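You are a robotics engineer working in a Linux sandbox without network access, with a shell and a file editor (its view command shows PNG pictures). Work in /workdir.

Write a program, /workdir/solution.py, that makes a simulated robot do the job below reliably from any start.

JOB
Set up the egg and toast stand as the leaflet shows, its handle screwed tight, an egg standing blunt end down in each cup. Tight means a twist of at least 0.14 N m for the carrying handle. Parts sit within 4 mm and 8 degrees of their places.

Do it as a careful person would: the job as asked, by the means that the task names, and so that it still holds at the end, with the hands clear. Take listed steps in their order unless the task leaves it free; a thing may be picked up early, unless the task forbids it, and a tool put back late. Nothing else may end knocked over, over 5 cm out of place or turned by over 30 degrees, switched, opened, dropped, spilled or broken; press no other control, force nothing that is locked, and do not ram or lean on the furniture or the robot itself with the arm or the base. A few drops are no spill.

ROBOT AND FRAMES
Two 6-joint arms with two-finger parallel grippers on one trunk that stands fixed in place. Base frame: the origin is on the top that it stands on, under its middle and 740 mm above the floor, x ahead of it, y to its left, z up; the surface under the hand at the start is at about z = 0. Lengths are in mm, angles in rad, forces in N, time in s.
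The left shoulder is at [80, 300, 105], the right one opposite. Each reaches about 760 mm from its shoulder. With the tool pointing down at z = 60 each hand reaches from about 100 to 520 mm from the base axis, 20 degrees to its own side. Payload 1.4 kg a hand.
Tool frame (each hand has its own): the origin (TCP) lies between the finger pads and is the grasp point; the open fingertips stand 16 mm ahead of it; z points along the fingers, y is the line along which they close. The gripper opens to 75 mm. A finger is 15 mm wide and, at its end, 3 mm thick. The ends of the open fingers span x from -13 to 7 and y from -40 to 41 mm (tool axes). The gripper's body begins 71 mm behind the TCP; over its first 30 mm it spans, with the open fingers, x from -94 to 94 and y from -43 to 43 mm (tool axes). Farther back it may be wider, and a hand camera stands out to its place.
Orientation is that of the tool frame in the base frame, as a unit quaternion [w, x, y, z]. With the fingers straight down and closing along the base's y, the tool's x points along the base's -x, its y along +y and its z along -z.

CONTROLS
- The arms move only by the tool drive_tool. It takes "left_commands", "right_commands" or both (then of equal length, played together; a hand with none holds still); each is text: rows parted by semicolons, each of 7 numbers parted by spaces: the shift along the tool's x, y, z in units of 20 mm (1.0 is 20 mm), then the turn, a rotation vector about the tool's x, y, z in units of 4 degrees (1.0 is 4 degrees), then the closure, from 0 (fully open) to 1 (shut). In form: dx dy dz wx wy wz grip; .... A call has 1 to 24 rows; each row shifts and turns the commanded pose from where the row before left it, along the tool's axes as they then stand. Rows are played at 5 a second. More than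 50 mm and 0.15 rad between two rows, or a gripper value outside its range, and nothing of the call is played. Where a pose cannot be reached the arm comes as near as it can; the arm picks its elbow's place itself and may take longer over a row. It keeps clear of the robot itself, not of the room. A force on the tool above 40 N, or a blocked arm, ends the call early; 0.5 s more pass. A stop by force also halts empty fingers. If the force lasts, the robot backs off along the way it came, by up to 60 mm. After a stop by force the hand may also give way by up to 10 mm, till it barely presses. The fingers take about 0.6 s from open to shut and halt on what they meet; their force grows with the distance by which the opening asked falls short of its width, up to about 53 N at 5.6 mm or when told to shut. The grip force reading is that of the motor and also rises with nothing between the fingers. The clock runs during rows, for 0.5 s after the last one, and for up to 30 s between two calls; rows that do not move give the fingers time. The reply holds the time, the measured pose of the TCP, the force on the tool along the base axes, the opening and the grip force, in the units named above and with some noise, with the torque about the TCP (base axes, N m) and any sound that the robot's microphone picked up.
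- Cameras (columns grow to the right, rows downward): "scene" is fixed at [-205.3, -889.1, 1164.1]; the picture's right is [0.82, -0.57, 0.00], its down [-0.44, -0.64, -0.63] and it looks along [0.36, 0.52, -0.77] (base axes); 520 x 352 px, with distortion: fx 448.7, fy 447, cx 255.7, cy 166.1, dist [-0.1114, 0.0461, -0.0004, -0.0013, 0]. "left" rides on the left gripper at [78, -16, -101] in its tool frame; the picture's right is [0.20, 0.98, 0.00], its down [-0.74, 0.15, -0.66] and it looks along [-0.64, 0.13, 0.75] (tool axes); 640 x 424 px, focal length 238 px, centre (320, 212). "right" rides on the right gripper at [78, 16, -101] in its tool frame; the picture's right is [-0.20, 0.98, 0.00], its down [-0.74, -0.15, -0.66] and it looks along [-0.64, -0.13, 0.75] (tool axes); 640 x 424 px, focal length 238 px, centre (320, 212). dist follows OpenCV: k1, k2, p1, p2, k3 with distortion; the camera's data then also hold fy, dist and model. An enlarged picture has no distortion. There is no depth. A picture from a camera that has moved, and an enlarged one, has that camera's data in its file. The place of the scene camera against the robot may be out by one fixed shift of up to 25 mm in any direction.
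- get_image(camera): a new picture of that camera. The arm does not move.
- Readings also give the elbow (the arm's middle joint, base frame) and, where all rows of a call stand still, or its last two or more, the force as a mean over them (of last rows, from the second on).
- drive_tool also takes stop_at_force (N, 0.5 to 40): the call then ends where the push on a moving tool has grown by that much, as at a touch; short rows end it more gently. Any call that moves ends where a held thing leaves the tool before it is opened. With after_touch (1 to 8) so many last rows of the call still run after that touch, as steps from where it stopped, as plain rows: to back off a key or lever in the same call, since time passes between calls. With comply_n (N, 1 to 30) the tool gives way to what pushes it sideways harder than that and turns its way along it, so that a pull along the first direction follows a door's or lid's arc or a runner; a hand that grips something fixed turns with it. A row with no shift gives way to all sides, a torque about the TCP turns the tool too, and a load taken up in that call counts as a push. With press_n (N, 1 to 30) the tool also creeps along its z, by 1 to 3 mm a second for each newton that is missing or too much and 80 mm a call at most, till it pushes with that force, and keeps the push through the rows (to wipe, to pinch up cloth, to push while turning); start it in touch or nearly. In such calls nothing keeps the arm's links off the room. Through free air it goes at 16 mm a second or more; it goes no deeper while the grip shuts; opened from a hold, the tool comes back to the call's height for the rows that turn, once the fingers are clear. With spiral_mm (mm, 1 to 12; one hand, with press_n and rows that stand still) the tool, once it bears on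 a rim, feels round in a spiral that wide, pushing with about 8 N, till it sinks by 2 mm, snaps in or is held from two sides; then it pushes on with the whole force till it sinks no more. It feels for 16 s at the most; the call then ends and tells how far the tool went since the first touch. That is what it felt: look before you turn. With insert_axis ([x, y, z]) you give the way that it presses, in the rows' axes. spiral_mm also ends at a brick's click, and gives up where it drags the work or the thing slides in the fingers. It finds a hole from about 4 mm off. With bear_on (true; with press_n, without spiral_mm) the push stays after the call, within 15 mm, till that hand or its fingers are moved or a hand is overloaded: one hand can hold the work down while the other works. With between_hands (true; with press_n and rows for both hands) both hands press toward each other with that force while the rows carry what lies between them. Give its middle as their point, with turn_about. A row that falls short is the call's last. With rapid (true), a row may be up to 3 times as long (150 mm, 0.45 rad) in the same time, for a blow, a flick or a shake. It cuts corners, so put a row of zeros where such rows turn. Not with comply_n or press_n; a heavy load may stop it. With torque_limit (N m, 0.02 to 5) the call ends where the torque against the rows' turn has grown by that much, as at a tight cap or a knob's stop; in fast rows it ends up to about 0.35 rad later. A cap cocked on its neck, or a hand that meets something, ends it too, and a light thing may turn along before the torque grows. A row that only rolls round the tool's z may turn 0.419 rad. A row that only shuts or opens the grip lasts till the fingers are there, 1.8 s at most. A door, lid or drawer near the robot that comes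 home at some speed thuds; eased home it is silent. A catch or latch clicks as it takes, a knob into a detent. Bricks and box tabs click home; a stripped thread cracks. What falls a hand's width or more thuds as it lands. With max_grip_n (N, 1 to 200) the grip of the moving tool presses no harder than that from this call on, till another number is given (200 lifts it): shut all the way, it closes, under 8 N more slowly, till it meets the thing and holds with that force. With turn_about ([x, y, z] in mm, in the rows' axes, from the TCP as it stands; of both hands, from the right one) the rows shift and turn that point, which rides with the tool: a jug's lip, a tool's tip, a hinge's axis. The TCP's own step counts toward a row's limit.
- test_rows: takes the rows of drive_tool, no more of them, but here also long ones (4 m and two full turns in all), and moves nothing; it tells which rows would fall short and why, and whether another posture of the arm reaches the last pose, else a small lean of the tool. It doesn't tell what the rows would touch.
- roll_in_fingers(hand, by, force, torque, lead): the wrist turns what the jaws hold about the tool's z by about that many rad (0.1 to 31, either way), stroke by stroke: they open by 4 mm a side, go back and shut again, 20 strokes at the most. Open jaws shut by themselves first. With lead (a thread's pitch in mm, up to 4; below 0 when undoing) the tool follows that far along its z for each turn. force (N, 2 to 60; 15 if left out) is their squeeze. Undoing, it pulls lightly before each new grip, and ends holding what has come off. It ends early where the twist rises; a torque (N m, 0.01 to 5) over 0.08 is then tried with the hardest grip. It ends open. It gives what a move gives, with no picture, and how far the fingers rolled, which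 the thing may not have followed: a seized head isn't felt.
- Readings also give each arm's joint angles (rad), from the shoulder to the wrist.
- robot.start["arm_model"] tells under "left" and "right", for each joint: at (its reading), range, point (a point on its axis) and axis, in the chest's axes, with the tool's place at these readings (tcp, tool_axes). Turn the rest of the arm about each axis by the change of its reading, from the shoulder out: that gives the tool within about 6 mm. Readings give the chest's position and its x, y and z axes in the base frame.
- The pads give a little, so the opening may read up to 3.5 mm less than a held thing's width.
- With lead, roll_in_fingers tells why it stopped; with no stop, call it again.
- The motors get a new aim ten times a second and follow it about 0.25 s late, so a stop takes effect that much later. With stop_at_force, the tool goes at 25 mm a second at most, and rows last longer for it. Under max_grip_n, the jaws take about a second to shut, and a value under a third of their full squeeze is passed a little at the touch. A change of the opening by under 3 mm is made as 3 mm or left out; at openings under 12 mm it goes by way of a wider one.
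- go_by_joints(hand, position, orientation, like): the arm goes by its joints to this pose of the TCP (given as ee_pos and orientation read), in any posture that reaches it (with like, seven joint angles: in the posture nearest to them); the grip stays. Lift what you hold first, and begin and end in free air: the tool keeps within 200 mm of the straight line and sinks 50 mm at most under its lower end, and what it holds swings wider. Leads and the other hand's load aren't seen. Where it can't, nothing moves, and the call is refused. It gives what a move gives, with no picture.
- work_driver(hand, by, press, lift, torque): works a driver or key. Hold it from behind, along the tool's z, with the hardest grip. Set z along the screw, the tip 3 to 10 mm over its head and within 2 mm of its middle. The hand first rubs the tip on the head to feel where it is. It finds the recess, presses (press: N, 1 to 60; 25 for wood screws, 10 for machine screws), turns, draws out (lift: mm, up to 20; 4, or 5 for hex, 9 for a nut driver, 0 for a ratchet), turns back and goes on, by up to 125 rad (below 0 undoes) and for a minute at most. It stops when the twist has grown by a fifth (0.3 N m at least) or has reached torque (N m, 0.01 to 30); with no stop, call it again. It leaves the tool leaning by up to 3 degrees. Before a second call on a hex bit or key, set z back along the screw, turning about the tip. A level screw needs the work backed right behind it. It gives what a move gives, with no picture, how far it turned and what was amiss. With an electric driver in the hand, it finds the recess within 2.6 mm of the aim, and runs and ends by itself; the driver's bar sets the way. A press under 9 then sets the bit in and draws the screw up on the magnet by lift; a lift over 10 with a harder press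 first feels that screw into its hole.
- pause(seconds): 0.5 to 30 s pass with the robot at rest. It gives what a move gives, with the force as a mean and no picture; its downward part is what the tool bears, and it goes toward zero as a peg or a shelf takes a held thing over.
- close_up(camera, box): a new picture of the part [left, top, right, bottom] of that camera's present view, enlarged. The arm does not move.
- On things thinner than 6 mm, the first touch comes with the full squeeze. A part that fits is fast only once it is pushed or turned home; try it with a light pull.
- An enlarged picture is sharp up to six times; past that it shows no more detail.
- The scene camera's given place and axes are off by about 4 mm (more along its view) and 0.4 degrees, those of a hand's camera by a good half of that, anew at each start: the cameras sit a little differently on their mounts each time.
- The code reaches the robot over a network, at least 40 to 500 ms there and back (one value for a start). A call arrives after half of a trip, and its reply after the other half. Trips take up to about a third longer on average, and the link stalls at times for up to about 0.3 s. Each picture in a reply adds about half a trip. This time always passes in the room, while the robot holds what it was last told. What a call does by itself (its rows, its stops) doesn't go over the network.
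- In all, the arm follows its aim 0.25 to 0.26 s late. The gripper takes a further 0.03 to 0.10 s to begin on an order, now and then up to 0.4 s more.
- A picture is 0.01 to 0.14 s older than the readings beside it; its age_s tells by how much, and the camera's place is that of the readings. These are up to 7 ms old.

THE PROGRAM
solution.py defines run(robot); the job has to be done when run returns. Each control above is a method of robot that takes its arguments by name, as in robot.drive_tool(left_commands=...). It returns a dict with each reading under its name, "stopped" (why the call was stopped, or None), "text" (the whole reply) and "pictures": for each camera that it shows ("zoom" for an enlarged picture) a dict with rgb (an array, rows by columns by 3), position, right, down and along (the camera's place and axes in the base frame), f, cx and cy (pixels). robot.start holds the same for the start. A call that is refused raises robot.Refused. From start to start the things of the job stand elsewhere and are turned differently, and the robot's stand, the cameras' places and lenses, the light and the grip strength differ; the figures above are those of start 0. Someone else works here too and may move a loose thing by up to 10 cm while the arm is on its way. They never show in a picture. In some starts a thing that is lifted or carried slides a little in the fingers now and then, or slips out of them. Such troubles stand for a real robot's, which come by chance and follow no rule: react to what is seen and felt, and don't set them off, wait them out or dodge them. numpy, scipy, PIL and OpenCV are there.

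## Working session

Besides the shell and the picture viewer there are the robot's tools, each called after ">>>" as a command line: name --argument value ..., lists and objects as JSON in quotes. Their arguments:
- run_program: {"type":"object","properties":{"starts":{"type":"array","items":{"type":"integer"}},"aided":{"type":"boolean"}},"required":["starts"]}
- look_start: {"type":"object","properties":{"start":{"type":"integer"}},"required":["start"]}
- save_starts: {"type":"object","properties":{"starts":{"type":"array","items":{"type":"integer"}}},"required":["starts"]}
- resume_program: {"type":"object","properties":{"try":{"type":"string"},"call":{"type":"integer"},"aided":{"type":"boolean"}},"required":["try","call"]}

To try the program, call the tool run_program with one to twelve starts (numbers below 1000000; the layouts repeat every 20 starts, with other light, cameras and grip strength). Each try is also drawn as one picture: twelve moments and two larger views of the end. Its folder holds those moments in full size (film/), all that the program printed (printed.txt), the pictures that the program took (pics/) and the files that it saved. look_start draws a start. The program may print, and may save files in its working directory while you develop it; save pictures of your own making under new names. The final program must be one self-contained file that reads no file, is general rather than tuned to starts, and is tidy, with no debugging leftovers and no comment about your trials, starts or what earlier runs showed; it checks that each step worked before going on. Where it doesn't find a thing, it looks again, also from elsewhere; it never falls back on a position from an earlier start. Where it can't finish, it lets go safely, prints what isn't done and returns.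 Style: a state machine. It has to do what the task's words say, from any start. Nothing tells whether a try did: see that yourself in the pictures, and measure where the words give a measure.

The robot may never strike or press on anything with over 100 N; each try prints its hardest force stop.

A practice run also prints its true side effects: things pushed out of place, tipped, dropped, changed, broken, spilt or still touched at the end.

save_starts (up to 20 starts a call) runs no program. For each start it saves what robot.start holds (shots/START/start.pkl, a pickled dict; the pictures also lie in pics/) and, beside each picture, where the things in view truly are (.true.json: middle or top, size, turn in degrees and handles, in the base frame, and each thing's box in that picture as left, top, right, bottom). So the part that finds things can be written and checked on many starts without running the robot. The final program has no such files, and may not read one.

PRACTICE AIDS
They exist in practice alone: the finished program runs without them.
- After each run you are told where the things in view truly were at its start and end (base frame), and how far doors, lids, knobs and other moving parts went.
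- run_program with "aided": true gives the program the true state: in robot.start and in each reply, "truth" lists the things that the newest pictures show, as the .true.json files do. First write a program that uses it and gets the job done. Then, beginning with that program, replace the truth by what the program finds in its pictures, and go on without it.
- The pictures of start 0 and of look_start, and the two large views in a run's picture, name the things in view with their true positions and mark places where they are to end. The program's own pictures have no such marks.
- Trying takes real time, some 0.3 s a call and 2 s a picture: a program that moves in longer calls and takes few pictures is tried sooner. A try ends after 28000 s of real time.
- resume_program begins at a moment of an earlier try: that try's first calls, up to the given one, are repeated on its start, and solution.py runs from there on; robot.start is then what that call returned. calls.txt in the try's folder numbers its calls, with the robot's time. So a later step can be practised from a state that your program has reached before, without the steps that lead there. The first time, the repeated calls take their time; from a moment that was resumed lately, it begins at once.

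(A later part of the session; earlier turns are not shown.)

```bash
cd /workdir && cat src/9_job.py
```

```text
# ---------------------------------------------------------------- searching

LOOSE = {"handle": "rack", "egg": "tray", "cup": "tray", "salt pot": "tray"}
TRAY_AREAS = {"rack": (120, 500, -150, 330), "tray": (120, 500, -750, -300)}


class Search:
    """Looks for landmarks and parts, and from elsewhere if they do not show."""

    def __init__(self, world, motion, eyes, hands):
        self.world, self.motion, self.eyes, self.hands = world, motion, eyes, hands

    def view_from(self, hand, target, distance, side=Z, roll=None, around=None):
        self.motion.park(OTHER[hand])
        self.motion.visit(hand, self.eyes.viewpoints(hand, target, distance, side, roll, count=4))
        return self.view(hand, around)

    def view(self, camera, around=None):
        view = self.eyes.look(camera, around)
        self.eyes.orient(view)
        return view

    def trays(self):
        world, eyes = self.world, self.eyes
        for yaw in (None, 0.0, -0.7, 0.6):
            if yaw is not None:
                self.motion.travel("left", np.r_[min(yaw, 0.0), PARKED[1:]])
                self.motion.travel("right", np.r_[yaw, PARKED[1:]])
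            view = eyes.first["scene"] if yaw is None else eyes.look("scene")
            for name in sorted(TRAY_AREAS.keys() - world.landmarks):
                eyes.find_landmark(view, name, TRAY_AREAS[name], np.arange(-24, 25, 3) * DEG)
            if world.landmarks >= TRAY_AREAS.keys():
                return
        raise Setback("the trays are not to be seen")

    def base(self):
        """Finds the base and which way it faces, and gives the views that were taken for it."""
        world, eyes = self.world, self.eyes
        between = (world.frame("rack")[:3, 3] + world.frame("tray")[:3, 3]) / 2
        faced, views = False, []
        for roll, aside in ((1.3, 0), (0, 0), (-1.3, 0), (0.6, -70), (-0.6, 70), (1.3, -120)):
            target = world.frame("base")[:3, 3] if "base" in world.landmarks else between + aside * X
            view = self.view_from("right", target, 300, Z, roll)
            if "base" in world.landmarks or eyes.find_landmark(view, "base", square(between, 180), np.arange(0, 360, 3) * DEG):
                faced = faced or eyes.face_base(view)
                views.append(view)
            if faced and len(views) >= 3:
                return views
        world.landmarks.discard("base")
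        raise Setback("the base is not to be seen")

    def follow_landmarks(self):
        """Sees whether the base and the trays are where they were, and follows one that was moved."""
        view = self.eyes.look("scene")
        for name, seen in self.eyes.orient(view).items():
            if seen is False:
                self.eyes.follow_landmark(view, name)
        for hand in SIDE:
            if self.world.held(hand):
                view = self.eyes.look(hand)
                if self.eyes.sight(view, "base") is False:
                    self.eyes.follow_landmark(view, "base")

    def harvest(self, view):
        """Forgets the loose parts that a view shows to be gone, and notes the missing ones that stand in it."""
        world = self.world
        for part in [part for part in world.parts if part.frame == "table" and part.kind.name in LOOSE and world.surveyed]:
            if self.eyes.share(view, part) > 0.85 and self.hands.spot(view, part, 5) is False:
                world.forget(part)
        for name, home in LOOSE.items():
            kind = KINDS[name]
            if world.missing(kind):
                fits = self.eyes.find_standing(view, kind, square(world.frame(home)[:3, 3], 380))
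                world.parts += [Part(kind, "table", fit.pose) for fit in fits[:world.missing(kind)]]

    def standing_parts(self, kinds, places):
        """Looks over the trays for the parts that stand loose, and then from above some places."""
        world = self.world
        for home in sorted({LOOSE[kind.name] for kind in kinds}):
            self.harvest(self.view("scene", apply(world.frame(home), box((-300, 190), (-200, 200), (0, 100)))))
        for place in places:
            if any(world.missing(kind) for kind in kinds):
                self.harvest(self.view_from("left" if place[1] > 0 else "right", place, 300))

    def lost_part(self, kind, place):
        """Looks from several sides for a part that stands in a seat, stands loose or has fallen near a place."""
        world, hand = self.world, "left" if place[1] > 0 else "right"
        across, around = unit(np.cross(Z, place - ARM_FOOT[hand])), place + box((-150, 150), (-150, 150), (0, 70))
        views = [self.view_from(hand, place, 270, Z + 0.35 * side * across) for side in (1, -1)]
        self.motion.park(hand)
        views.append(self.view("scene", around))
        for seat in world.free_seats(kind):
            part = Part(kind, seat.frame, seat.pose)
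            if seat.frame != "table" and world.missing(kind) and self.eyes.refit(
                    part, views, self.hands.looseness(part) + spread([1, 1, 3], 0.01), support=0.68):
                world.add(kind, world.pose(part))
        while world.missing(kind) and (fit := self.eyes.find_fallen(views, kind, square(place, 150))):
            log("FALLEN", kind.name, apply(fit.pose, kind.shape.middle), tilt_of(fit.pose) / DEG, bearing(fit.pose[:3, 2]) / DEG, fit.supports, fit=(fit, views))  # DEV
            part, middle = Part(kind, "table", fit.pose), apply(fit.pose, kind.shape.middle)
            if fit.support < 0.7 and not self.hands.spot(self.view_from(hand, middle, 190), part, 3):
                break
            world.add(kind, fit.pose)
        for view in views:
            self.harvest(view)

    def places(self, kind):
        """Where to look for a part, the likeliest places first."""
        world = self.world
        first = world.last_seen.get(kind.name, world.frame(LOOSE.get(kind.name, "rack"))[:3, 3] - 60 * X)
        others = [world.frame(name)[:3, 3] * [1, 1, 0] + step for name, steps in (
            ("tray", [(50, 0, 0), (-110, 0, 0), (-280, -50, 0), (-60, -170, 0)]),
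            ("base", [(40, 0, 0), (-150, 90, 0)]), ("rack", [(40, 0, 0), (-140, 0, 0)])) for step in steps]
        return [first] + sorted((place for place in others if length(place - first) > 60), key=lambda p: length(p - first))


# ---------------------------------------------------------------- the job

MOST_TRIES, MOST_SEARCHES, MOST_SETBACKS, MOST_BUMPS, MOST_INSPECTIONS = 12, 16, 40, 4, 3
EASY = 6.5          # a plan that costs less is not worth a way by a second seat
SPOON_ASIDE = 2.8   # a spoon whose middle is farther off leans in its hole


class Job:
    """The state machine. Each state is a method that returns the next one."""

    def __init__(self, robot):
        self.robot, self.world = robot, World(robot.start)
        self.motion, self.eyes = Motion(robot, self.world), Eyes(robot, self.world)
        self.hands = Hands(self.world, self.motion, self.eyes)
        self.search = Search(self.world, self.motion, self.eyes, self.hands)
        self.wanted = self.plan = None      # the seat to be filled next, and the move that is under way for it
        self.twists, self.tight, self.searches = [], False, dict.fromkeys(KINDS, 0)
        self.setbacks = self.placings = self.inspections = 0

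    def run(self):
        state = self.wake
        state = dev_begin(self) or state  # DEV
        while state:
            log("==", state.__name__)  # DEV
            dev_state(self, state)  # DEV
            try:
                state = state()
            except (Setback, self.robot.Refused) as setback:
                print(f"Setback: {setback}")
                log("SETBACK", setback)  # DEV
                self.setbacks += 1
                hopeful = self.setbacks < MOST_SETBACKS and self.motion.bumps < MOST_BUMPS
                endings = {self.give_up: self.finish, self.finish: self.report}
                state = endings.get(state, self.recover if hopeful else self.give_up)

    # ---- planning and judging

    def open_seats(self):
        return [seat for seat in self.world.seats
                if not seat.done and not seat.put_off and seat.tries < MOST_TRIES and self.world.can_take(seat)]

    def lost_kinds(self):
        return [kind for name, kind in KINDS.items() if self.world.missing(kind) and self.searches[name] < MOST_SEARCHES]

    def stages(self, kind, parts):
        """Seats in which a part can be left to be grasped anew, each with an extra cost."""
        for seat in self.world.free_seats(kind):
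            if seat.frame == "rack" and kind.name == "spoon":
                yield from ((3, replace(seat, pose=seat.pose @ turn(Z, yaw))) for yaw in np.arange(4) * math.pi / 4)
            else:
                yield 0 if seat.frame == "base" else 3, seat
        for hand in SIDE:
            for spot in self.world.free_spots(hand, parts):
                if kind.name in ("handle", "salt pot", "cup"):
                    yield 3, Seat(kind, "table", shift(spot))
                if kind.name != "egg" or parts[0].is_fallen():
                    for yaw in bearing(spot - ARM_FOOT[hand]) - QUARTER + np.array([-1.2, 0, 1.2]):
                        yield 15, Seat(kind, "table", standing(*spot, yaw) @ resting(kind.shape, X, kind.falls[0]))

    def cheapest_way(self, seat, parts, stages, stops, bound=np.inf):
        """The cost and the first move of the best way to a seat with at most so many stops on stages."""
        direct = self.hands.best_plan(parts, seat)
        best = (direct.cost, direct) if direct and direct.cost < bound else (bound, None)
        for extra, stage in stages if stops else []:
            if extra + EASY < best[0] and (first := self.hands.best_plan(parts, stage)):
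                later = [item for item in stages if item[1] is not stage and tilt_of(item[1].pose) < 0.3]
                staged, spent = Part(seat.kind, stage.frame, stage.pose), extra + first.cost
                cost, onward = self.cheapest_way(seat, [staged], later, stops - 1, best[0] - spent)
                best = (spent + cost, first) if onward else best
        return best

    def next_move(self, seat, parts):
        """The best plan that brings one of some parts to a seat, or else to where it can be grasped anew; or None."""
        stages = [item for item in self.stages(seat.kind, parts) if item[1] is not seat]
        return next(filter(None, (self.cheapest_way(seat, parts, stages, stops)[1] for stops in (1, 2, 3))), None)

    def sits_right(self, seat):
        """Whether a seat's part is upright, turned rightly, and down in the seat, which then holds it in its middle."""
        error = inverse(seat.pose) @ seat.part.pose
        turned = abs(wrap(yaw_of(error), math.pi)) if seat.kind.is_flat() else 0.0
        log("SEATED", seat.kind.name, True, error[:3, 3], tilt_of(error) / DEG, turned / DEG)  # DEV
        if seat.kind.name == "handle":
            return self.tight and error[2, 3] < 1.5 and tilt_of(error) < 4 * DEG
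        if seat.kind.name == "spoon" and seat.tries < 5 and length(apply(error, SPOON.middle)[:2]) > SPOON_ASIDE:
            return False
        return length(error[:2, 3]) < 6 and error[2, 3] < 4 and max(tilt_of(error), turned) < 7 * DEG

    # ---- states

    def wake(self):
        for hand in SIDE:
            self.motion.relax(hand)
        return self.survey

    def survey(self):
        """Finds the trays, the base and the parts. Seeing the base from several sides also calibrates both arms."""
        world, search = self.world, self.search
        search.trays()
        for seat in world.holders:
            seat.part = Part(seat.kind, seat.frame, seat.pose)
        world.parts = [seat.part for seat in world.holders]
        for view in search.base()[::-1]:
            search.harvest(view)
        for roll in (-1.2, 0.3):
            search.harvest(search.view_from("left", world.frame("base")[:3, 3], 280, Z + 0.7 * Y, roll))
        self.motion.park("left")
        for kind in (KINDS[name] for name in LOOSE):
            if world.missing(kind):
                search.standing_parts([kind], search.places(kind)[:5])
        world.holders += [Seat(egg.kind, "table", egg.pose, 4, part=egg) for egg in world.parts if egg.kind.name == "egg"]
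        world.surveyed = True
        return self.choose

    def choose(self):
        """Picks the next seat, inner and far ones first, and plans a move toward filling it."""
        world, seats = self.world, self.open_seats()
        if not seats:
            return self.inspect
        if self.lost_kinds():
            return self.look_for_part
        seat = self.wanted = min((seat for seat in seats if seat.kind is seats[0].kind), key=lambda seat: (
            abs(seat.pose[0, 3]), -length(world.pose(seat)[:3, 3] - ARM_FOOT["right"])))
        seat.tries += 1
        if seat.kind.name == "handle" and seat.part:
            return self.screw
        if seat.part and self.sits_right(seat):
            seat.done = True
            return self.choose
        parts = [part for part in world.parts if part.kind is seat.kind
                 and not any(other.done and other.part is part for other in world.seats)]
        astray = [part for part in parts if part.is_fallen() or world.ground(world.pose(part)[:3, 3]) == BASE_TOP]
        self.plan = self.next_move(seat, [seat.part] if seat.part else astray[:1] or parts) if parts else None
        if not self.plan and astray and len(parts) > 1 and not seat.part:
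            self.plan = self.next_move(seat, [part for part in parts if part is not astray[0]])
        if not self.plan:
            self.plan = self.hands.best_shove(parts)
            log("NO OPTIONS", seat.kind.name, self.plan and (self.plan.hand, round(self.plan.cost, 1), (self.plan.seat.pose - world.pose(self.plan.part))[:2, 3].round().tolist()))  # DEV
            return self.shove if self.plan else self.put_off
        log("PLAN", seat.kind.name, self.plan.hand, self.plan.width, round(180 - tilt_of(self.plan.grasp) / DEG), self.plan.grasp[:3, 3], "to", self.plan.seat.frame, self.plan.seat.pose[:2, 3], round(tilt_of(self.plan.seat.pose) / DEG), self.plan.seat is not seat, self.plan.cost)  # DEV
        return self.fetch

    def shove(self):
        self.motion.park(OTHER[self.plan.hand])
        self.hands.shove(self.plan)
        return self.choose

    def put_off(self):
        """Leaves a seat till another part has been moved, which may make room for the fingers."""
        self.wanted.put_off = True
        self.wanted.tries -= 1
        return self.choose

    def look_for_part(self):
        kind = self.lost_kinds()[0]
        self.searches[kind.name] += 1
        for place in self.search.places(kind):
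            self.search.lost_part(kind, place)
            if not self.world.missing(kind):
                return self.choose
        print(f"One {kind.name} is nowhere to be seen.")
        self.searches[kind.name] += MOST_SEARCHES // 2
        return self.choose

    def fetch(self):
        self.motion.park(OTHER[self.plan.hand])
        self.placings = 0
        self.hands.pick(self.plan)
        for seat in self.world.seats:
            seat.put_off = False
        return self.place

    def place(self):
        hand, part, seat, hands = self.plan.hand, self.plan.part, self.plan.seat, self.hands
        self.placings += 1
        goal = hands.carry(hand, seat)
        if seat.frame == "table":
            hands.set_down(hand, goal)
        else:
            hands.insert(hand, goal)
            hands.push_home(hand, goal)
        hands.release(hand, seat.frame)
        self.world.occupy(part)
        if seat is self.world.seats[0]:
            return self.screw
        hands.withdraw(hand, part)
        return self.check

    def screw(self):
        """Turns the handle down its stud, stroke by stroke, till it is seen to be down and felt to be tight."""
        hands, part = self.hands, self.wanted.part
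        part.width = part.kind.grasps[0].width
        hand = max(SIDE, key=lambda hand: len(hands.stroke(hand, part)))
        stroke = hands.stroke(hand, part)
        if len(stroke) < 5:
            raise Setback("the handle is too far off to be turned")
        self.plan = Plan(0, hand, part, stroke[len(stroke) // 2], part.width, self.wanted)
        at_knob = [h for h in SIDE if length((self.world.frame(h) - self.world.pose(part) @ self.plan.grasp)[:3, 3]) < 15]
        if hand not in at_knob:
            for other in at_knob:
                hands.withdraw(other, part)
            self.motion.park(OTHER[hand])
            hands.reach_for(self.plan)
        for _ in range(300 // len(stroke)):
            hands.wind_back(hand, part, stroke)
            if not hands.examine(part, [hand]):
                self.world.forget(part)
                raise Setback("the handle is not on its stud")
            self.tight = hands.wind_on(hand, part, stroke, self.twists)
            if self.tight:
                self.motion.open(hand, opening(part.width, TAKING_SLACK))
                hands.withdraw(hand, part)
                return self.check
        raise Setback("the handle does not get tight")

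    def check(self):
        """Sees whether the part that was let go stands as it should."""
        part, seat = self.plan.part, self.plan.seat
        if self.hands.examine(part, [*SIDE, "scene"]) is False:
            self.world.forget(part)
            raise Setback(f"the {part.kind.name} is not where it was let go")
        seat.done = seat is self.wanted and seat.part is part and self.sits_right(seat)
        return self.choose

    def recover(self):
        """Gets the hands clear, and finds out what they still hold and what has been moved."""
        world, motion = self.world, self.motion
        if not world.surveyed:
            return self.survey
        working = self.plan.hand if self.plan else "right"
        if self.plan:
            self.plan.part.fumbled_by += (working,)
        for hand in (OTHER[working], working):
            arm, part = world.arms[hand], world.held(hand)
            if part:
                motion.close(hand, part.kind.squeeze, rows=12)
                part.width = arm.gap
                if arm.gap < 2.2:
                    log("LOST", part.kind.name, world.pose(part)[:3, 3])  # DEV
                    world.forget(part)
            elif arm.closure == 1:
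                motion.open(hand, opening(arm.gap, LEAVING_SLACK))
            if hand == working and world.frame(hand)[2, 3] < BASE_TOP + TALLEST + 20:
                motion.rise(hand, 35, stride=5, free=False)
                motion.relax(hand)
            motion.clear_away(hand)
        motion.clear_away(OTHER[working])
        self.search.follow_landmarks()
        if world.held(working):
            return self.place if self.placings % 2 or not self.placings else self.divert
        return self.choose

    def divert(self):
        """Finds another seat for a held part that would not go into the one that it was meant for."""
        plan = self.plan
        rated = [(extra + self.hands.aim(plan.hand, stage)[0], stage)
                 for extra, stage in self.stages(plan.part.kind, [plan.part]) if stage is not plan.seat]
        cost, plan.seat = min(rated, key=lambda item: item[0], default=(np.inf, plan.seat))
        if np.isfinite(cost) and self.placings < 4:
            return self.place
        self.hands.lay_aside(plan.hand)
        return self.choose

    def inspect(self):
        """Looks at the stand from several sides, and goes back to whatever does not sit right."""
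        world = self.world
        self.inspections += 1
        middle = apply(world.frame("base"), 35 * Z)
        around = apply(world.frame("base"), box((-135, 135), (-90, 90), (0, 100)))
        views = [self.search.view_from(hand, middle, 270, side, around=around)
                 for hand, side in (("left", Z + Y), ("right", Z - 0.7 * X), ("right", Z - 0.9 * Y))]
        self.motion.park("right")
        views.append(self.search.view("scene", around))
        for seat in [seat for seat in world.seats if seat.done]:
            if self.hands.measure(seat.part, views) is False:
                world.forget(seat.part)
            seat.done = seat.done and self.sits_right(seat)
        log("FINAL", "".join("x" if seat.done else "-" for seat in world.seats))  # DEV
        return self.choose if self.open_seats() and self.inspections < MOST_INSPECTIONS else self.finish

    def give_up(self):
        for hand in SIDE:
            if self.world.held(hand):
                self.hands.lay_aside(hand)
        return self.finish

    def finish(self):
        for hand in (*SIDE, *SIDE):
            self.motion.clear_away(hand)
        return self.report

    def report(self):
        undone = [seat.kind.name for seat in self.world.seats if not seat.done]
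        print("Not done: " + ", ".join(undone) + "." if undone else "The stand is set up.")


def run(robot):
    Job(robot).run()
```

```bash
cd /workdir && cat src/6_motion.py
```

```text
# ---------------------------------------------------------------- motion

PARKED = np.array([0.0, -0.35, 1.5, 1.4, 0.0, 0.0])
PARKED_HIGH = np.array([0.0, -0.4, 1.0, 1.3, 0.0, 0.0])
DETOURS = [(0, 0), (35, 0), (75, 0), (125, 0), (60, 80), (130, 130), (190, 40)]   # upward, and toward the arm's foot
MARGIN, CRUISE = 18.0, 80.0


def displaced(hand, q, offset):
    """Joint angles that move the TCP by an offset; the tool tilts outward, or else comes nearer, where it must."""
    T = shift(offset) @ forward(hand, q)
    outward = np.array([math.cos(q[0]), math.sin(q[0]), 0])
    pulls, tilts = grid(np.arange(0, 200, 25), np.arange(0, 0.7, 0.02))
    options = backward(hand, shift(np.outer(-pulls, outward)) @ turned_about(T, T[:3, 3], np.cross(outward, Z), tilts))
    options = options[(joint_room(options) > min(0.02, joint_room(q) - 0.01)) & (abs(options[:, 0] - q[0]) < 0.6)]
    return options[0] if len(options) else q


def lifted(hand, q, rise, pull=0.0):
    return displaced(hand, q, [-pull * math.cos(q[0]), -pull * math.sin(q[0]), rise])


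def paced(hand, path, strides):
    """Joint angles along a dense path, about a stride of the tool apart."""
    tools = forward(hand, path)
    steps = untwist(inverse(tools[:-1]) @ tools[1:])
    run = np.r_[0, np.cumsum(np.maximum(length(steps[:, :3]), 320 * length(steps[:, 3:])) / strides + 1e-9)]
    at = np.linspace(0, run[-1], math.ceil(run[-1]) + 1)
    return np.stack([np.interp(at, run, angles) for angles in path.T], 1)


class Router:
    """Finds an arm's way round obstacles, with a margin that may shrink only toward the way's two ends."""

    def __init__(self, obstacles, gap, load):
        self.obstacles, self.hand, self.gap, self.load = obstacles, obstacles.hand, gap, load

    def through(self, *corners):
        return paced(self.hand, np.vstack([np.linspace(a, b, 16) for a, b in zip(corners, corners[1:])]), 10)

    def clearance(self, path):
        return self.obstacles.clearance(path, self.gap, self.load)

    def best(self, paths):
        """The first of some paths that keeps its margin, or else the least cramped one."""
        rated = []
        for path in paths:
            clear, gained = self.clearance(path), 2.0 * np.arange(len(path)) - 2
            if (clear >= np.minimum(MARGIN, np.minimum(clear[0] + gained, clear[-1] + gained[::-1]))).all():
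                return path
            rated.append((np.exp(-clear / 2).sum(), path))
        return min(rated, key=lambda item: item[0])[1]

    def detours(self, q, far):
        """Places over an end of a way; on a far way only those high enough to pass over small things that were moved."""
        places = np.array([lifted(self.hand, q, *detour) for detour in DETOURS])
        under = balls(FINGERTIP * Z, 0) if self.load is None else self.load
        heights = placed(forward(self.hand, places), under)[..., 2].min(1)
        return places[heights >= min(CRUISE, heights.max())] if far else places

    def arch(self, start, goal):
        far = length((forward(self.hand, start) - forward(self.hand, goal))[:2, 3]) > 60
        outs, ins = self.detours(start, far), self.detours(goal, far)
        return self.best(sorted([self.through(start, a, b, goal) for a in outs for b in ins], key=len))

    def way_out(self, q):
        """The roomiest short path out of a tight place."""
        offsets = np.vstack([ring(20, 40, 8), ring(45, 25, 8), ring(35, 75, 8), [40 * Z, 80 * Z]])
        paths = [np.linspace(q, displaced(self.hand, q, offset), 8) for offset in offsets]
        return min(paths, key=lambda path: np.exp(-self.clearance(path) / 6) @ [0, 1, 1, 1, 1, 1, 1, 4])

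    def ways(self, start, goal):
        yield self.arch(start, goal)
        out, back = self.way_out(start), self.way_out(goal)[::-1]
        for head, tail in (([start], back), (out, [goal]), (out, back)):
            yield self.through(*head, *self.arch(head[-1], tail[0]), *tail)

    def route(self, start, goal):
        """The joint angles for each row of a move, which is slower at its ends and in tight places."""
        path = self.best(self.ways(start, goal))
        clear, ramp = self.clearance(path), 10 + 9 * np.arange(len(path) - 1)
        if clear.min() < 6: log("tight route", self.hand, clear[0], clear.min(), clear[-1])  # DEV
        if clear.min() < min(5, clear[0], max(clear[-1], -3)) - 3:
            raise NoWay(f"the {self.hand} arm has no free way")
        room = 1.3 * ndimage.minimum_filter1d(clear, 3)[1:]
        return paced(self.hand, path, np.clip(np.min([room, ramp, ramp[::-1]], axis=0), 8, 38))[1:]


class Motion:
    """Moves arms and fingers. Poses are true ones, as far as the calibration knows."""

    def __init__(self, robot, world):
        self.robot, self.world, self.calibration = robot, world, world.calibration
        self.bumps = 0

    def take_in(self, reply):
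        for hand, arm in self.world.arms.items():
            before = arm.q
            arm.read(reply)
            self.calibration.moved(hand, abs(arm.q - before))

    def relax(self, hand):
        """Tells the arm to be where it is, which also makes its command known again."""
        arm = self.world.arms[hand]
        arm.told = np.clip(arm.q + arm.lag[:, 0], JOINT_MIN, JOINT_MAX)
        T = forward(hand, arm.told)
        x, y, z, w = Rotation.from_matrix(T[:3, :3]).as_quat().tolist()
        try:
            self.take_in(self.robot.go_by_joints(hand=hand, position=T[:3, 3].tolist(), orientation=[w, x, y, z]))
        except self.robot.Refused:
            log("relax refused")  # DEV
            arm.lag_cov[:, 0, 0] += 0.02 ** 2

    def drive(self, hand, commands, **options):
        """Plays joint commands as rows of the tool."""
        arm, rows = self.world.arms[hand], []
        commands = np.clip(commands, JOINT_MIN + 0.002, JOINT_MAX - 0.002)
        for before, q in zip([arm.told, *commands], commands):
            step = untwist(inverse(forward(hand, before)) @ forward(hand, q))
            count = 1 + int(max(length(step[:3]) / 48, length(step[3:]) / 0.145))
            tools = forward(hand, np.linspace(before, q, count + 1))
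            rows.extend(untwist(inverse(tools[:-1]) @ tools[1:]) / np.repeat([20, 4 * DEG], 3))
        arm.told = commands[-1]
        for chunk in np.array_split(rows, math.ceil(len(rows) / 24)):
            text = ";".join(" ".join(f"{value:.5f}" for value in [*row, arm.closure]) for row in chunk)
            reply = self.robot.drive_tool(**{f"{hand}_commands": text}, **options)
            self.take_in(reply)
            trouble = reply["stopped"] or next((key for key in reply if "out of reach" in key or "leant on" in key), None)
            if trouble:
                self.bumps += "blocked" in trouble
                self.relax(hand)
                raise Setback(f"the {hand} arm was held up: {trouble}")

    def follow(self, hand, path, free=True):
        """Takes the joints along a path; a move in free air also shows how much they lag."""
        arm = self.world.arms[hand]
        if joint_room(np.asarray(path)).min() < -0.035:
            raise Setback(f"the {hand} arm does not reach")
        before, (commands, sense) = arm.q, arm.commands(path)
        self.drive(hand, commands)
        if free:
            arm.learn_lag(sense, arm.q - before)

    def travel(self, hand, goal, gap=None):
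        """Goes round obstacles to a set of joint angles, and brings empty fingers to a gap on the way."""
        arm, part = self.world.arms[hand], self.world.held(hand)
        if joint_room(goal) < -0.03:
            raise Setback(f"the {hand} arm does not reach")
        if gap is not None:
            arm.closure = 1 - gap / FULL_GAP
        elif abs(goal - arm.q).max() < (0.005 if part else 0.04):
            return
        self.make_way(hand, goal)
        load = placed(part.pose, part.kind.shape.bulk) if part else None
        self.follow(hand, Router(Obstacles(self.world, hand), max(arm.gap, gap or 0), load).route(arm.q, goal))

    def parking(self, hand, others):
        """Where an arm can wait while the other one takes up some joint angles."""
        swept = np.concatenate(arm_bulk(OTHER[hand], others), -2).reshape(-1, 4)
        return PARKED if gaps(swept, np.vstack(arm_bulk(hand, PARKED))) > MARGIN else PARKED_HIGH

    def make_way(self, hand, goal):
        """Raises the other arm if it is parked too near an arm's way."""
        other = self.world.arms[OTHER[hand]]
        way = np.linspace(lifted(hand, self.world.arms[hand].q, 50), lifted(hand, goal, 50), 8)
        if abs(other.q - PARKED).max() < 0.1 and self.parking(other.hand, np.vstack([way, goal])) is PARKED_HIGH:
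            self.follow(other.hand, paced(other.hand, np.linspace(other.q, PARKED_HIGH, 16), 25)[1:])

    def line(self, hand, start, poses, stride):
        tools = []
        for a, b in zip([start, *poses], poses):
            step = untwist(inverse(a) @ b)
            count = max(1, math.ceil(max(length(step[:3]), 160 * length(step[3:])) / stride))
            tools.extend(a @ twist(np.outer(np.arange(1, count + 1) / count, step)))
        return self.calibration.joints(hand, np.array(tools))

    def slide(self, hand, *poses, stride=10.0, free=True):
        """Moves the tool along straight lines through poses."""
        self.follow(hand, self.line(hand, self.world.frame(hand), poses, stride), free)

    def rise(self, hand, height, stride=10.0, free=True):
        goal = self.calibration.tool(hand, lifted(hand, self.world.arms[hand].q, height))
        self.slide(hand, goal, stride=stride, free=free)

    def settle(self, hand, pose, tolerance, free=True):
        for _ in range(3):
            if length(self.world.frame(hand)[:3, 3] - pose[:3, 3]) <= tolerance:
                return
            self.slide(hand, pose, stride=4, free=free)

    def ease(self, hand):
        """Takes the push off whatever the tool touches."""
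        arm = self.world.arms[hand]
        self.drive(hand, [arm.q + arm.lag[:, 0]])

    def open(self, hand, gap):
        arm = self.world.arms[hand]
        arm.closure = 1 - min(gap, FULL_GAP) / FULL_GAP
        self.drive(hand, [arm.told] * 2)

    def close(self, hand, squeeze, rows=6):
        arm = self.world.arms[hand]
        arm.closure = 1.0
        self.drive(hand, [arm.q + arm.lag[:, 0]] * rows, max_grip_n=squeeze)

    def visit(self, hand, goals):
        """Goes to the first of some goals to which there is a free way. Tells whether there was one."""
        for goal in goals[:4]:
            try:
                self.travel(hand, goal)
                return True
            except NoWay:
                continue
        return False

    def is_parked(self, hand):
        return min(abs(self.world.arms[hand].q - q).max() for q in (PARKED, PARKED_HIGH)) < 0.1

    def park(self, hand):
        if not self.is_parked(hand):
            self.travel(hand, self.parking(hand, self.world.arms[OTHER[hand]].q))

    def clear_away(self, hand):
        """Parks an empty hand, if it has a free way."""
        with suppress(NoWay):
            if not self.world.held(hand):
                self.park(hand)
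```

```bash
cd /workdir && cat src/8_hands.py
```

```text
# ---------------------------------------------------------------- handling parts

HOVER = 2.5
TIGHT = 0.27    # N m beyond what the running thread takes
THREAD_START = 4.0
TAKING_SLACK, LEAVING_SLACK = 16.0, 8.0
TOO_AWKWARD = 8.0
SHOVE = 42.0
NUDGES = [(0, 0, 0), (0, 0, 0), (0, 1, 0), (0, -1, 0), (1, 0, 0), (-1, 0, 0)]   # of the aim, after each miss


def opening(width, slack):
    return min(width + slack, FULL_GAP)


def headroom(kind, pose, tools):
    """How far the tool must rise for its fingers to be clear of a part."""
    return (placed(pose, kind.shape.bulk) @ [0, 0, 1, 1]).max() + 22 - tools[..., 2, 3] + 15 * (tilt_of(pose) > 0.3)


@dataclass(eq=False)
class Plan:
    """Which hand takes which part, with the tool at which pose in the part's frame, and to which seat."""
    cost: float
    hand: str
    part: Part
    grasp: np.ndarray
    width: float
    seat: Seat
    slack: float = TAKING_SLACK


def cheapest(plans):
    return min(plans, key=lambda plan: plan.cost, default=None)


class Hands:
    """Picks parts up and puts them into seats. A goal is a seat with the very turn that the held part is to get."""

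    def __init__(self, world, motion, eyes):
        self.world, self.motion, self.eyes, self.calibration = world, motion, eyes, world.calibration

    # ---- choosing a grasp

    def costs(self, hand, part, pose, grasps, gap):
        """How awkward it is to take or leave a part at a pose with each of some grasps; infinite if impossible."""
        tools = (pose @ grasps).reshape(-1, 4, 4)
        costs, rise = np.full(len(tools), np.inf), headroom(part.kind, pose, tools)
        path = [self.calibration.joints(hand, raised(tools, rise * share)) for share in (0, 0.25, 0.6, 1)]
        room = np.minimum(joint_room(path[0]), joint_room(path[2]))
        able = np.flatnonzero((room > 0) & (joint_room(path[3]) > -0.02) & (tools[:, 2, 2] < -0.4))
        if len(able):
            obstacles = Obstacles(self.world, hand, ignoring=[part], other_arm=[PARKED_HIGH])
            clear = np.min([obstacles.clearance(q[able], gap) for q in path], axis=0)
            reach = length(tools[able, :3, 3] - ARM_FOOT[hand])
            sight_lines = np.linspace(apply(pose, 14 * Z), apply(tools[able], CAMERA_PLACE[hand]), 16, axis=1)[:, 2:]
            awkward = (9 * np.exp(-room[able] / 0.035) + 5 * np.exp(-clear / 4.5) + np.exp(-clear / 15)
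                       + (reach / 500) ** 2 + abs(path[0][able, 4:]) @ [0.6, 0.1] + 0.6 * obstacles.blocks(sight_lines))
            costs[able] = np.where(clear > -3, awkward, np.inf)
            DEV["cost"] = room[able], clear, reach  # DEV
        return costs.reshape(grasps.shape[:-2])

    def reluctance(self, hand, part, grasps):
        """The extra cost of grasps for a hand that has fumbled the part, and for being like those that failed."""
        unlike = [(self.world.pose(part) @ grasps - failed) / [0.5, 0.5, 0.5, 20] for failed in self.world.failed_grasps]
        failures = sum(np.exp(-(d ** 2).sum((-1, -2))) for d in unlike)
        return np.where(failures < 3.5, 2 * (part.fumbled_by.count(hand) + failures), np.inf)

    def plans(self, hand, parts, seat):
        """For each part the best ways of taking it that also suit a seat. One that hems in a fallen part is preferred."""
        kind, goal, fallen = seat.kind, self.world.pose(seat), any(part.is_fallen() for part in parts)
        for family in kind.grasps + kind.fallen_grasps * fallen:
            grasps = kind.symmetries() @ family.poses[:, None]
            leaving = self.costs(hand, parts[0], goal, grasps, opening(family.width, LEAVING_SLACK)).min(1)
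            able = leaving < TOO_AWKWARD
            grasps, onward = grasps[able], (family.costs + 1.5 * leaving)[able, None]
            for part, slack in product(parts if able.any() else [], [TAKING_SLACK] + [LEAVING_SLACK] * fallen):
                taking = self.costs(hand, part, self.world.pose(part), grasps, opening(family.width, slack))
                total = np.where(taking < TOO_AWKWARD, taking + onward + self.reluctance(hand, part, grasps), np.inf)
                cost = total.min() + (TAKING_SLACK - slack) / 5 - 3 * self.world.hems_in(part)
                if np.isfinite(cost):
                    yield Plan(cost, hand, part, grasps.reshape(-1, 4, 4)[total.argmin()], family.width, seat, slack)

    def shoves(self, hand, part):
        """Plans for pushing a fallen part, with the fingers shut, to where it has more room on the same surface."""
        world, pose = self.world, self.world.pose(part)
        bulk = placed(pose, part.kind.shape.bulk)
        tip = np.r_[apply(pose, part.kind.shape.middle)[:2], world.ground(bulk[:, :3]).max() + 3]
        tilts, rolls = grid((0.05, 0.3, 0.55), np.linspace(-1.6, 1.6, 9))
        tools = shift(tip) @ pointing(bearing(tip - ARM_FOOT[hand]), tilts, rolls) @ shift(-FINGERTIP * Z)
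        for step in ring(SHOVE, 0, 16):
            way = shift(np.linspace(0, step, 5))
            room, levels = gaps(placed(way, bulk), world.bulk([part])), world.ground(apply(way, bulk[:, :3]))
            if room.min() > min(room[0], 0) - 3 and np.isin(levels, levels[0]).all():
                nearing = shift(np.linspace(-2.5 * step, step, 50))[:, None] @ tools
                touch = (finger_distance(apply(inverse(nearing), bulk[:, :3]), 0) < bulk[:, 3] + 2).any(-1).argmax(0)
                starts = nearing[touch - 1, np.arange(len(tools))]
                costs = self.costs(hand, part, pose, inverse(pose) @ way[:, None] @ starts, 0).max(0)
                costs = np.where(touch > 0, costs + self.reluctance(hand, part, inverse(pose) @ starts), np.inf)
                remote = abs(length((tip + step - ARM_FOOT[hand])[:2]) - 320)
                if np.isfinite(costs.min()):
                    yield Plan(costs.min() - room[-1] / 4 + remote / 25, hand, part, inverse(pose) @ starts[costs.argmin()],
                               0, Seat(part.kind, "table", shift(step) @ pose), slack=1)

    def best_plan(self, parts, seat):
        return cheapest(plan for hand in SIDE for plan in self.plans(hand, parts, seat))

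    def best_shove(self, parts):
        return cheapest(plan for hand, part in product(SIDE, parts) if part.is_fallen() for plan in self.shoves(hand, part))

    def aim(self, hand, seat):
        """Of the turns in which the held part fits a seat, the one that suits the arm best: its cost and the goal."""
        part, turns = self.world.held(hand), seat.kind.symmetries()
        costs = self.costs(hand, part, self.world.pose(seat), turns @ inverse(part.pose), part.width)
        return costs.min(), replace(seat, pose=seat.pose @ turns[costs.argmin()])

    # ---- taking

    def looseness(self, part):
        """The covariance of a part's play where it stands or lies."""
        if part.is_fallen():
            return spread(0.7, 0.03, shift(part.kind.shape.middle))
        return spread(0.5, part.kind.lean, shift(max(self.world.sunk(part), 0) / 2 * Z))

    def spot(self, view, part, distance):
        """Sees whether a part is still about where it was, and where exactly."""
        doubt = self.calibration.doubt(view, part.frame, part.pose) + self.looseness(part)
        level = turn(-untwist(self.world.pose(part))[3:])
        doubts = [doubt + spread([d, d, 0.3], 0.005, level) for d in (0.4 * distance, distance)]
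        return self.eyes.refit(part, [view], *doubts, support=0.46 if part.is_fallen() and not part.kind.tones else 0.55)

    def check_undisturbed(self, hand, part, distance):
        """Looks whether a part, and the loose ones near it, are still where they were. A seated one stays with its seat."""
        view = self.eyes.look(hand)
        anchored = self.eyes.orient(view)
        near = [other for other in self.world.parts if other.frame == "table" and other is not part
                and length((other.pose - self.world.pose(part))[:2, 3]) < 160 and self.eyes.share(view, other) > 0.8]
        gone = [other for other in [part] + near if self.spot(view, other, distance) is False and not anchored.get(other.frame)]
        for other in gone:
            self.world.forget(other)
        if gone:
            raise Setback(f"the {gone[0].kind.name} is not where it was")

    def reach_for(self, plan):
        """Brings the fingers down to a part."""
        world, motion, hand, part = self.world, self.motion, plan.hand, plan.part
        rise = headroom(part.kind, world.pose(part), world.pose(part) @ plan.grasp)
        above = self.calibration.joints(hand, raised(world.pose(part) @ plan.grasp, rise))
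        motion.travel(hand, lifted(hand, above, 12), gap=opening(plan.width, plan.slack))
        self.check_undisturbed(hand, part, 5)
        motion.slide(hand, raised(world.pose(part) @ plan.grasp, rise), world.pose(part) @ plan.grasp, stride=7)
        if (world.frame(hand) - world.pose(part) @ plan.grasp)[2, 3] > 14:
            raise Setback(f"the fingers do not get down to the {part.kind.name}")
        self.check_undisturbed(hand, part, 3)
        motion.settle(hand, world.pose(part) @ plan.grasp, 2.0, free=not part.is_fallen())
        for depth in (3, 6, 9) if part.is_fallen() else ():
            motion.slide(hand, raised(world.pose(part) @ plan.grasp, -depth), stride=2, free=False)
            if (world.frame(hand) - world.pose(part) @ plan.grasp)[2, 3] < -0.5:
                break

    def shove(self, plan):
        """Pushes a part along the surface. As it may roll, it has to be looked for afterward."""
        world, hand, part = self.world, plan.hand, plan.part
        world.failed_grasps.append(world.pose(part) @ plan.grasp)
        self.reach_for(plan)
        start, end = world.frame(hand), world.pose(plan.seat) @ plan.grasp
        self.motion.slide(hand, end, shift(0.12 * (start - end)[:3, 3]) @ end, stride=3, free=False)
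        part.frame, part.pose = plan.seat.frame, plan.seat.pose
        self.withdraw(hand, part)
        world.forget(part)

    def pick(self, plan):
        """Takes a part and lifts it. The grasp counts as failed till that is done."""
        world, motion, hand, part = self.world, self.motion, plan.hand, plan.part
        world.failed_grasps.append(world.pose(part) @ plan.grasp)
        self.reach_for(plan)
        world.vacate(part)
        world.attach(part, hand)
        part.width = plan.width
        motion.close(hand, part.kind.squeeze)
        log("gripped", part.kind.name, world.arms[hand].gap, untwist(part.pose @ plan.grasp)[:3])  # DEV
        self.centre(part, plan.grasp)
        self.check_grip(hand)
        motion.rise(hand, 30, stride=6, free=False)
        dev_drop(self, hand, "lift")  # DEV
        self.check_grip(hand)
        world.failed_grasps.pop()

    def centre(self, part, grasp):
        """The closing fingers bring a part into their middle and square with their pads."""
        part.pose = twist(untwist(part.pose @ grasp) * [1, 0, 1, 0, 1, 0]) @ inverse(grasp)
        part.doubt = self.slipped(part, 1.0)

    def slipped(self, part, size):
        """The covariance of a held part's pose after some sliding in the fingers. A spoon's bowl stays flat on the pads."""
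        wobble = 0.06 if part.kind.name == "egg" else 0.015
        sliding = spread([1.5, 0.6, 1.5], [wobble, 0.05, wobble], inverse(part.pose) @ shift(6 * Z))
        freedom = np.r_[np.ones(5), 0.1 if part.is_held_by_bowl() else 1]
        return (part.doubt + size ** 2 * sliding) * np.outer(freedom, freedom)

    def check_grip(self, hand, part=None):
        part = part or self.world.held(hand)
        if abs(self.world.arms[hand].gap - part.width) > 2.2 + 0.06 * part.width:
            raise Setback(f"the {part.kind.name} is not in the fingers as it should be")

    # ---- seating

    def gauge(self, hand, goal, slip=1.0):
        """Measures the held part against its goal, with each camera that sees it. Tells if one of them saw the seat."""
        part, world, eyes = self.world.held(hand), self.world, self.eyes
        mouth = apply(world.pose(goal), box((-45, 45), (-45, 45), [goal.entry]))
        around = np.vstack([mouth, apply(world.pose(part), part.kind.shape.corners)])
        cameras = [hand] + [camera for camera in (OTHER[hand], "scene") if eyes.would_show(camera, part)]
        seen = eyes.look_at(cameras, goal.frame, around)
        if False in seen.values() and not any(seen.values()):
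            raise Setback(f"the {goal.frame} is not where it was")
        views = [view for view in seen if seen[view] or view.camera == hand]
        if eyes.refit(part, views, *(self.slipped(part, size) for size in (slip, 3.0))) is False:
            if not eyes.refit(part, views, self.slipped(part, 7.0), self.slipped(part, 7.0)):
                raise Setback(f"the {part.kind.name} does not show in the fingers")
        return any(seen.values())

    def tool_for(self, hand, goal, height):
        """The tool's pose that holds the part this high over its goal."""
        return raised(self.world.pose(goal) @ inverse(self.world.held(hand).pose), height)

    def offset(self, hand, goal):
        """The held part's twist from its goal."""
        return untwist(inverse(self.world.pose(goal)) @ self.world.pose(self.world.held(hand)))

    def miss(self, hand, goal):
        """How far the held part's feet are beside their holes."""
        x = self.offset(hand, goal)
        return math.hypot(x[0], abs(x[1]) + (30 * abs(x[5]) if goal.kind.name == "hoop" else 0))

    def carry(self, hand, seat):
        """Brings the held part over a seat, and gives its goal there."""
        part = self.world.held(hand)
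        gripped = part.pose
        self.eyes.refit(part, [self.eyes.look(hand)], part.doubt, self.slipped(part, 4.0), support=0.7)
        unconfirmed = untwist(inverse(gripped) @ part.pose)
        part.doubt = part.doubt + np.outer(unconfirmed, unconfirmed)
        for _ in range(3):
            cost, goal = self.aim(hand, seat)
            if not np.isfinite(cost):
                break
            tool = self.tool_for(hand, goal, seat.entry + 16)
            self.motion.travel(hand, self.calibration.joints(hand, tool))
            dev_drop(self, hand, "carry")  # DEV
            self.check_grip(hand)
            self.gauge(hand, goal)
            change = untwist(inverse(tool) @ self.tool_for(hand, goal, seat.entry + 16))
            if length(change[:3]) < 6 and length(change[3:]) < 0.12:
                return goal
        raise Setback(f"the {seat.kind.name} cannot be seated as it is held")

    def watch(self, hand, goal):
        """Has the other hand look on, unless it does already."""
        other = OTHER[hand]
        if self.motion.is_parked(other) and self.motion.visit(other, self.eyes.vantages(other, self.world.held(hand))):
            log("watch", self.world.arms[other].q)  # DEV
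            self.gauge(hand, goal)

    def line_up(self, hand, goal, height):
        """Comes down to a height over the goal till the joints, which move in little jerks, stop near enough."""
        misses = []
        while len(misses) < 5 and min(misses[-1:], default=FAR) > 0.6 + 0.1 * len(misses):
            if self.offset(hand, goal)[2] < height + 3:
                self.motion.slide(hand, self.tool_for(hand, goal, height + 5), stride=4)
            self.motion.slide(hand, self.tool_for(hand, goal, height), stride=2.5)
            log("  lined", self.offset(hand, goal)[:3], 1000 * self.offset(hand, goal)[3:])  # DEV
            misses.append(self.miss(hand, goal))
            if len(misses) >= 3 and min(misses) > 2.5:
                raise Setback(f"something is in the way of the {goal.kind.name}")

    def insert(self, hand, goal):
        """Lowers the held part into the mouth of its seat, anew where it meets the rim."""
        sure, misses = not goal.kind.is_flat() or self.world.held(hand).is_held_by_bowl(), 0
        for attempt in range(8):
            aim = replace(goal, pose=goal.pose @ shift(NUDGES[misses % len(NUDGES)]))
            if not sure:
                self.watch(hand, goal)
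            self.line_up(hand, aim, goal.entry + HOVER)
            sure = self.gauge(hand, goal, slip=0.3) and attempt < 2
            log("hover", self.offset(hand, goal)[:3], 1000 * self.offset(hand, goal)[3:])  # DEV
            if self.miss(hand, aim) > 1.1 + 0.1 * attempt:
                continue
            self.motion.slide(hand, self.tool_for(hand, aim, goal.entry - 7), stride=2, free=False)
            log("tap", self.offset(hand, goal)[:3], 1000 * self.offset(hand, goal)[3:], self.world.arms[hand].force)  # DEV
            if self.offset(hand, goal)[2] < goal.entry - 3:
                return
            self.motion.slide(hand, self.tool_for(hand, goal, goal.entry + HOVER + 6), stride=4, free=False)
            sure, misses = False, misses + 1
        raise Setback(f"the {goal.kind.name} does not go in")

    def push_home(self, hand, goal):
        """Slides the held part down its seat, and sees that it has come to the height at which it should rest."""
        rest = THREAD_START if goal.kind.name == "handle" else 0.0
        for attempt in range(3):
            self.motion.slide(hand, self.tool_for(hand, goal, rest - 1.5 - 2 * attempt), stride=3, free=False)
            log("home", self.offset(hand, goal)[:3], 1000 * self.offset(hand, goal)[3:], self.world.arms[hand].force)  # DEV
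            if not rest + 1.5 < self.offset(hand, goal)[2] < rest + 8 or self.miss(hand, goal) > 3.5:
                break
        self.motion.ease(hand)
        for look in (self.gauge, self.watch):
            look(hand, goal)
            log("rests", self.offset(hand, goal)[:3], 1000 * self.offset(hand, goal)[3:])  # DEV
            if self.offset(hand, goal)[2] < (rest + goal.entry) / 2 and self.miss(hand, goal) < 7:
                return
        raise Setback(f"the {goal.kind.name} does not go home")

    def set_down(self, hand, goal):
        """Lowers the held part onto the table."""
        self.motion.slide(hand, self.tool_for(hand, goal, goal.entry + 4), stride=4)
        self.motion.slide(hand, self.tool_for(hand, goal, -3), stride=2, free=False)
        self.motion.ease(hand)

    def lay_aside(self, hand):
        """Puts the held part down in a free place, however it is held."""
        world, motion, part = self.world, self.motion, self.world.held(hand)
        spot = world.free_spots(hand, [part])[0]
        tool = shift(spot) @ pointing(bearing(spot - ARM_FOOT[hand]), 0.2)
        under = (placed(tool @ part.pose, part.kind.shape.bulk) @ [0, 0, 1, -1]).min()
        tool = raised(tool, max(spot[2] - under, FINGERTIP + 3))
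        motion.travel(hand, self.calibration.joints(hand, raised(tool, 30)))
        motion.slide(hand, tool, stride=3, free=False)
        self.release(hand, "table")
        motion.rise(hand, 60)
        world.forget(part)

    def release(self, hand, frame):
        """Lets the held part go."""
        part = self.world.held(hand)
        self.world.attach(part, frame)
        self.motion.open(hand, opening(part.width, LEAVING_SLACK))

    def withdraw(self, hand, part):
        self.motion.rise(hand, headroom(part.kind, self.world.pose(part), self.world.frame(hand)), stride=7)

    def examine(self, part, cameras):
        """Measures a part that was put down. Tells whether it is there, or None if no camera shows its place."""
        around = apply(self.world.pose(part), np.vstack([box((-50, 50), (-50, 50), [10]), part.kind.shape.corners]))
        seen = self.eyes.look_at([camera for camera in cameras if self.eyes.would_show(camera, part)], part.frame, around)
        return self.measure(part, [view for view in seen if seen[view] is not False])

    def measure(self, part, views):
        return self.eyes.refit(part, views, self.looseness(part) + spread([0.3, 0.3, 1.5], 0.01),
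                               4 * self.looseness(part) + spread(3, 0.03))

    # ---- screwing

    def stroke(self, hand, part):
        """The grasps of the handle's knob in the longest clockwise stroke that a hand can make."""
        upright = self.world.frame("base") @ shift(part.pose[2, 3] * Z)
        ahead = bearing(upright[:3, 3] - ARM_FOOT[hand]) - yaw_of(upright)
        strokes = turn(Z, ahead + np.arange(1.82, -1.83, -0.14)) @ part.kind.grasps[0].poses[1:, None]
        able = joint_room(self.calibration.joints(hand, upright @ strokes)) > 0.05
        best = np.argmax(able.sum(1) - np.arange(len(able)))
        return strokes[best, able[best]]

    def wind_back(self, hand, part, stroke):
        """Takes the open fingers round the knob to the start of a stroke."""
        tools = self.world.frame("base") @ shift(part.pose[2, 3] * Z) @ stroke
        nearest = length(untwist(inverse(self.world.frame(hand)) @ tools)[:, 3:]).argmin()
        self.motion.open(hand, opening(part.width, TAKING_SLACK))
        self.motion.follow(hand, self.calibration.joints(hand, tools[nearest::-1]))

    def wind_on(self, hand, part, stroke, twists):
        """Turns the handle through a stroke, noting the twists that it takes. Tells whether it has become tight."""
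        arm, height = self.world.arms[hand], part.pose[2, 3]
        tools = self.world.frame("base") @ shift(height * Z) @ stroke
        self.motion.settle(hand, tools[0], 2.0)
        self.motion.close(hand, part.kind.squeeze)
        self.check_grip(hand, part)
        path, stiff = self.calibration.joints(hand, raised(tools[1:], -2.5)), 0
        while len(path) and stiff < 2:
            rows = 1 if stiff else 2 if height < 0.9 else 4 if height < 1.8 else 13
            self.motion.follow(hand, path[:rows], free=False)
            path = path[rows:]
            running = np.median(twists) if len(twists) > 3 else 0.12
            stiff = stiff + 1 if arm.torque[2] - running > TIGHT else 0
            twists.append(arm.torque[2])
        log("stroke", height, np.array(twists[-9:]))  # DEV
        self.motion.ease(hand)
        return stiff == 2
```

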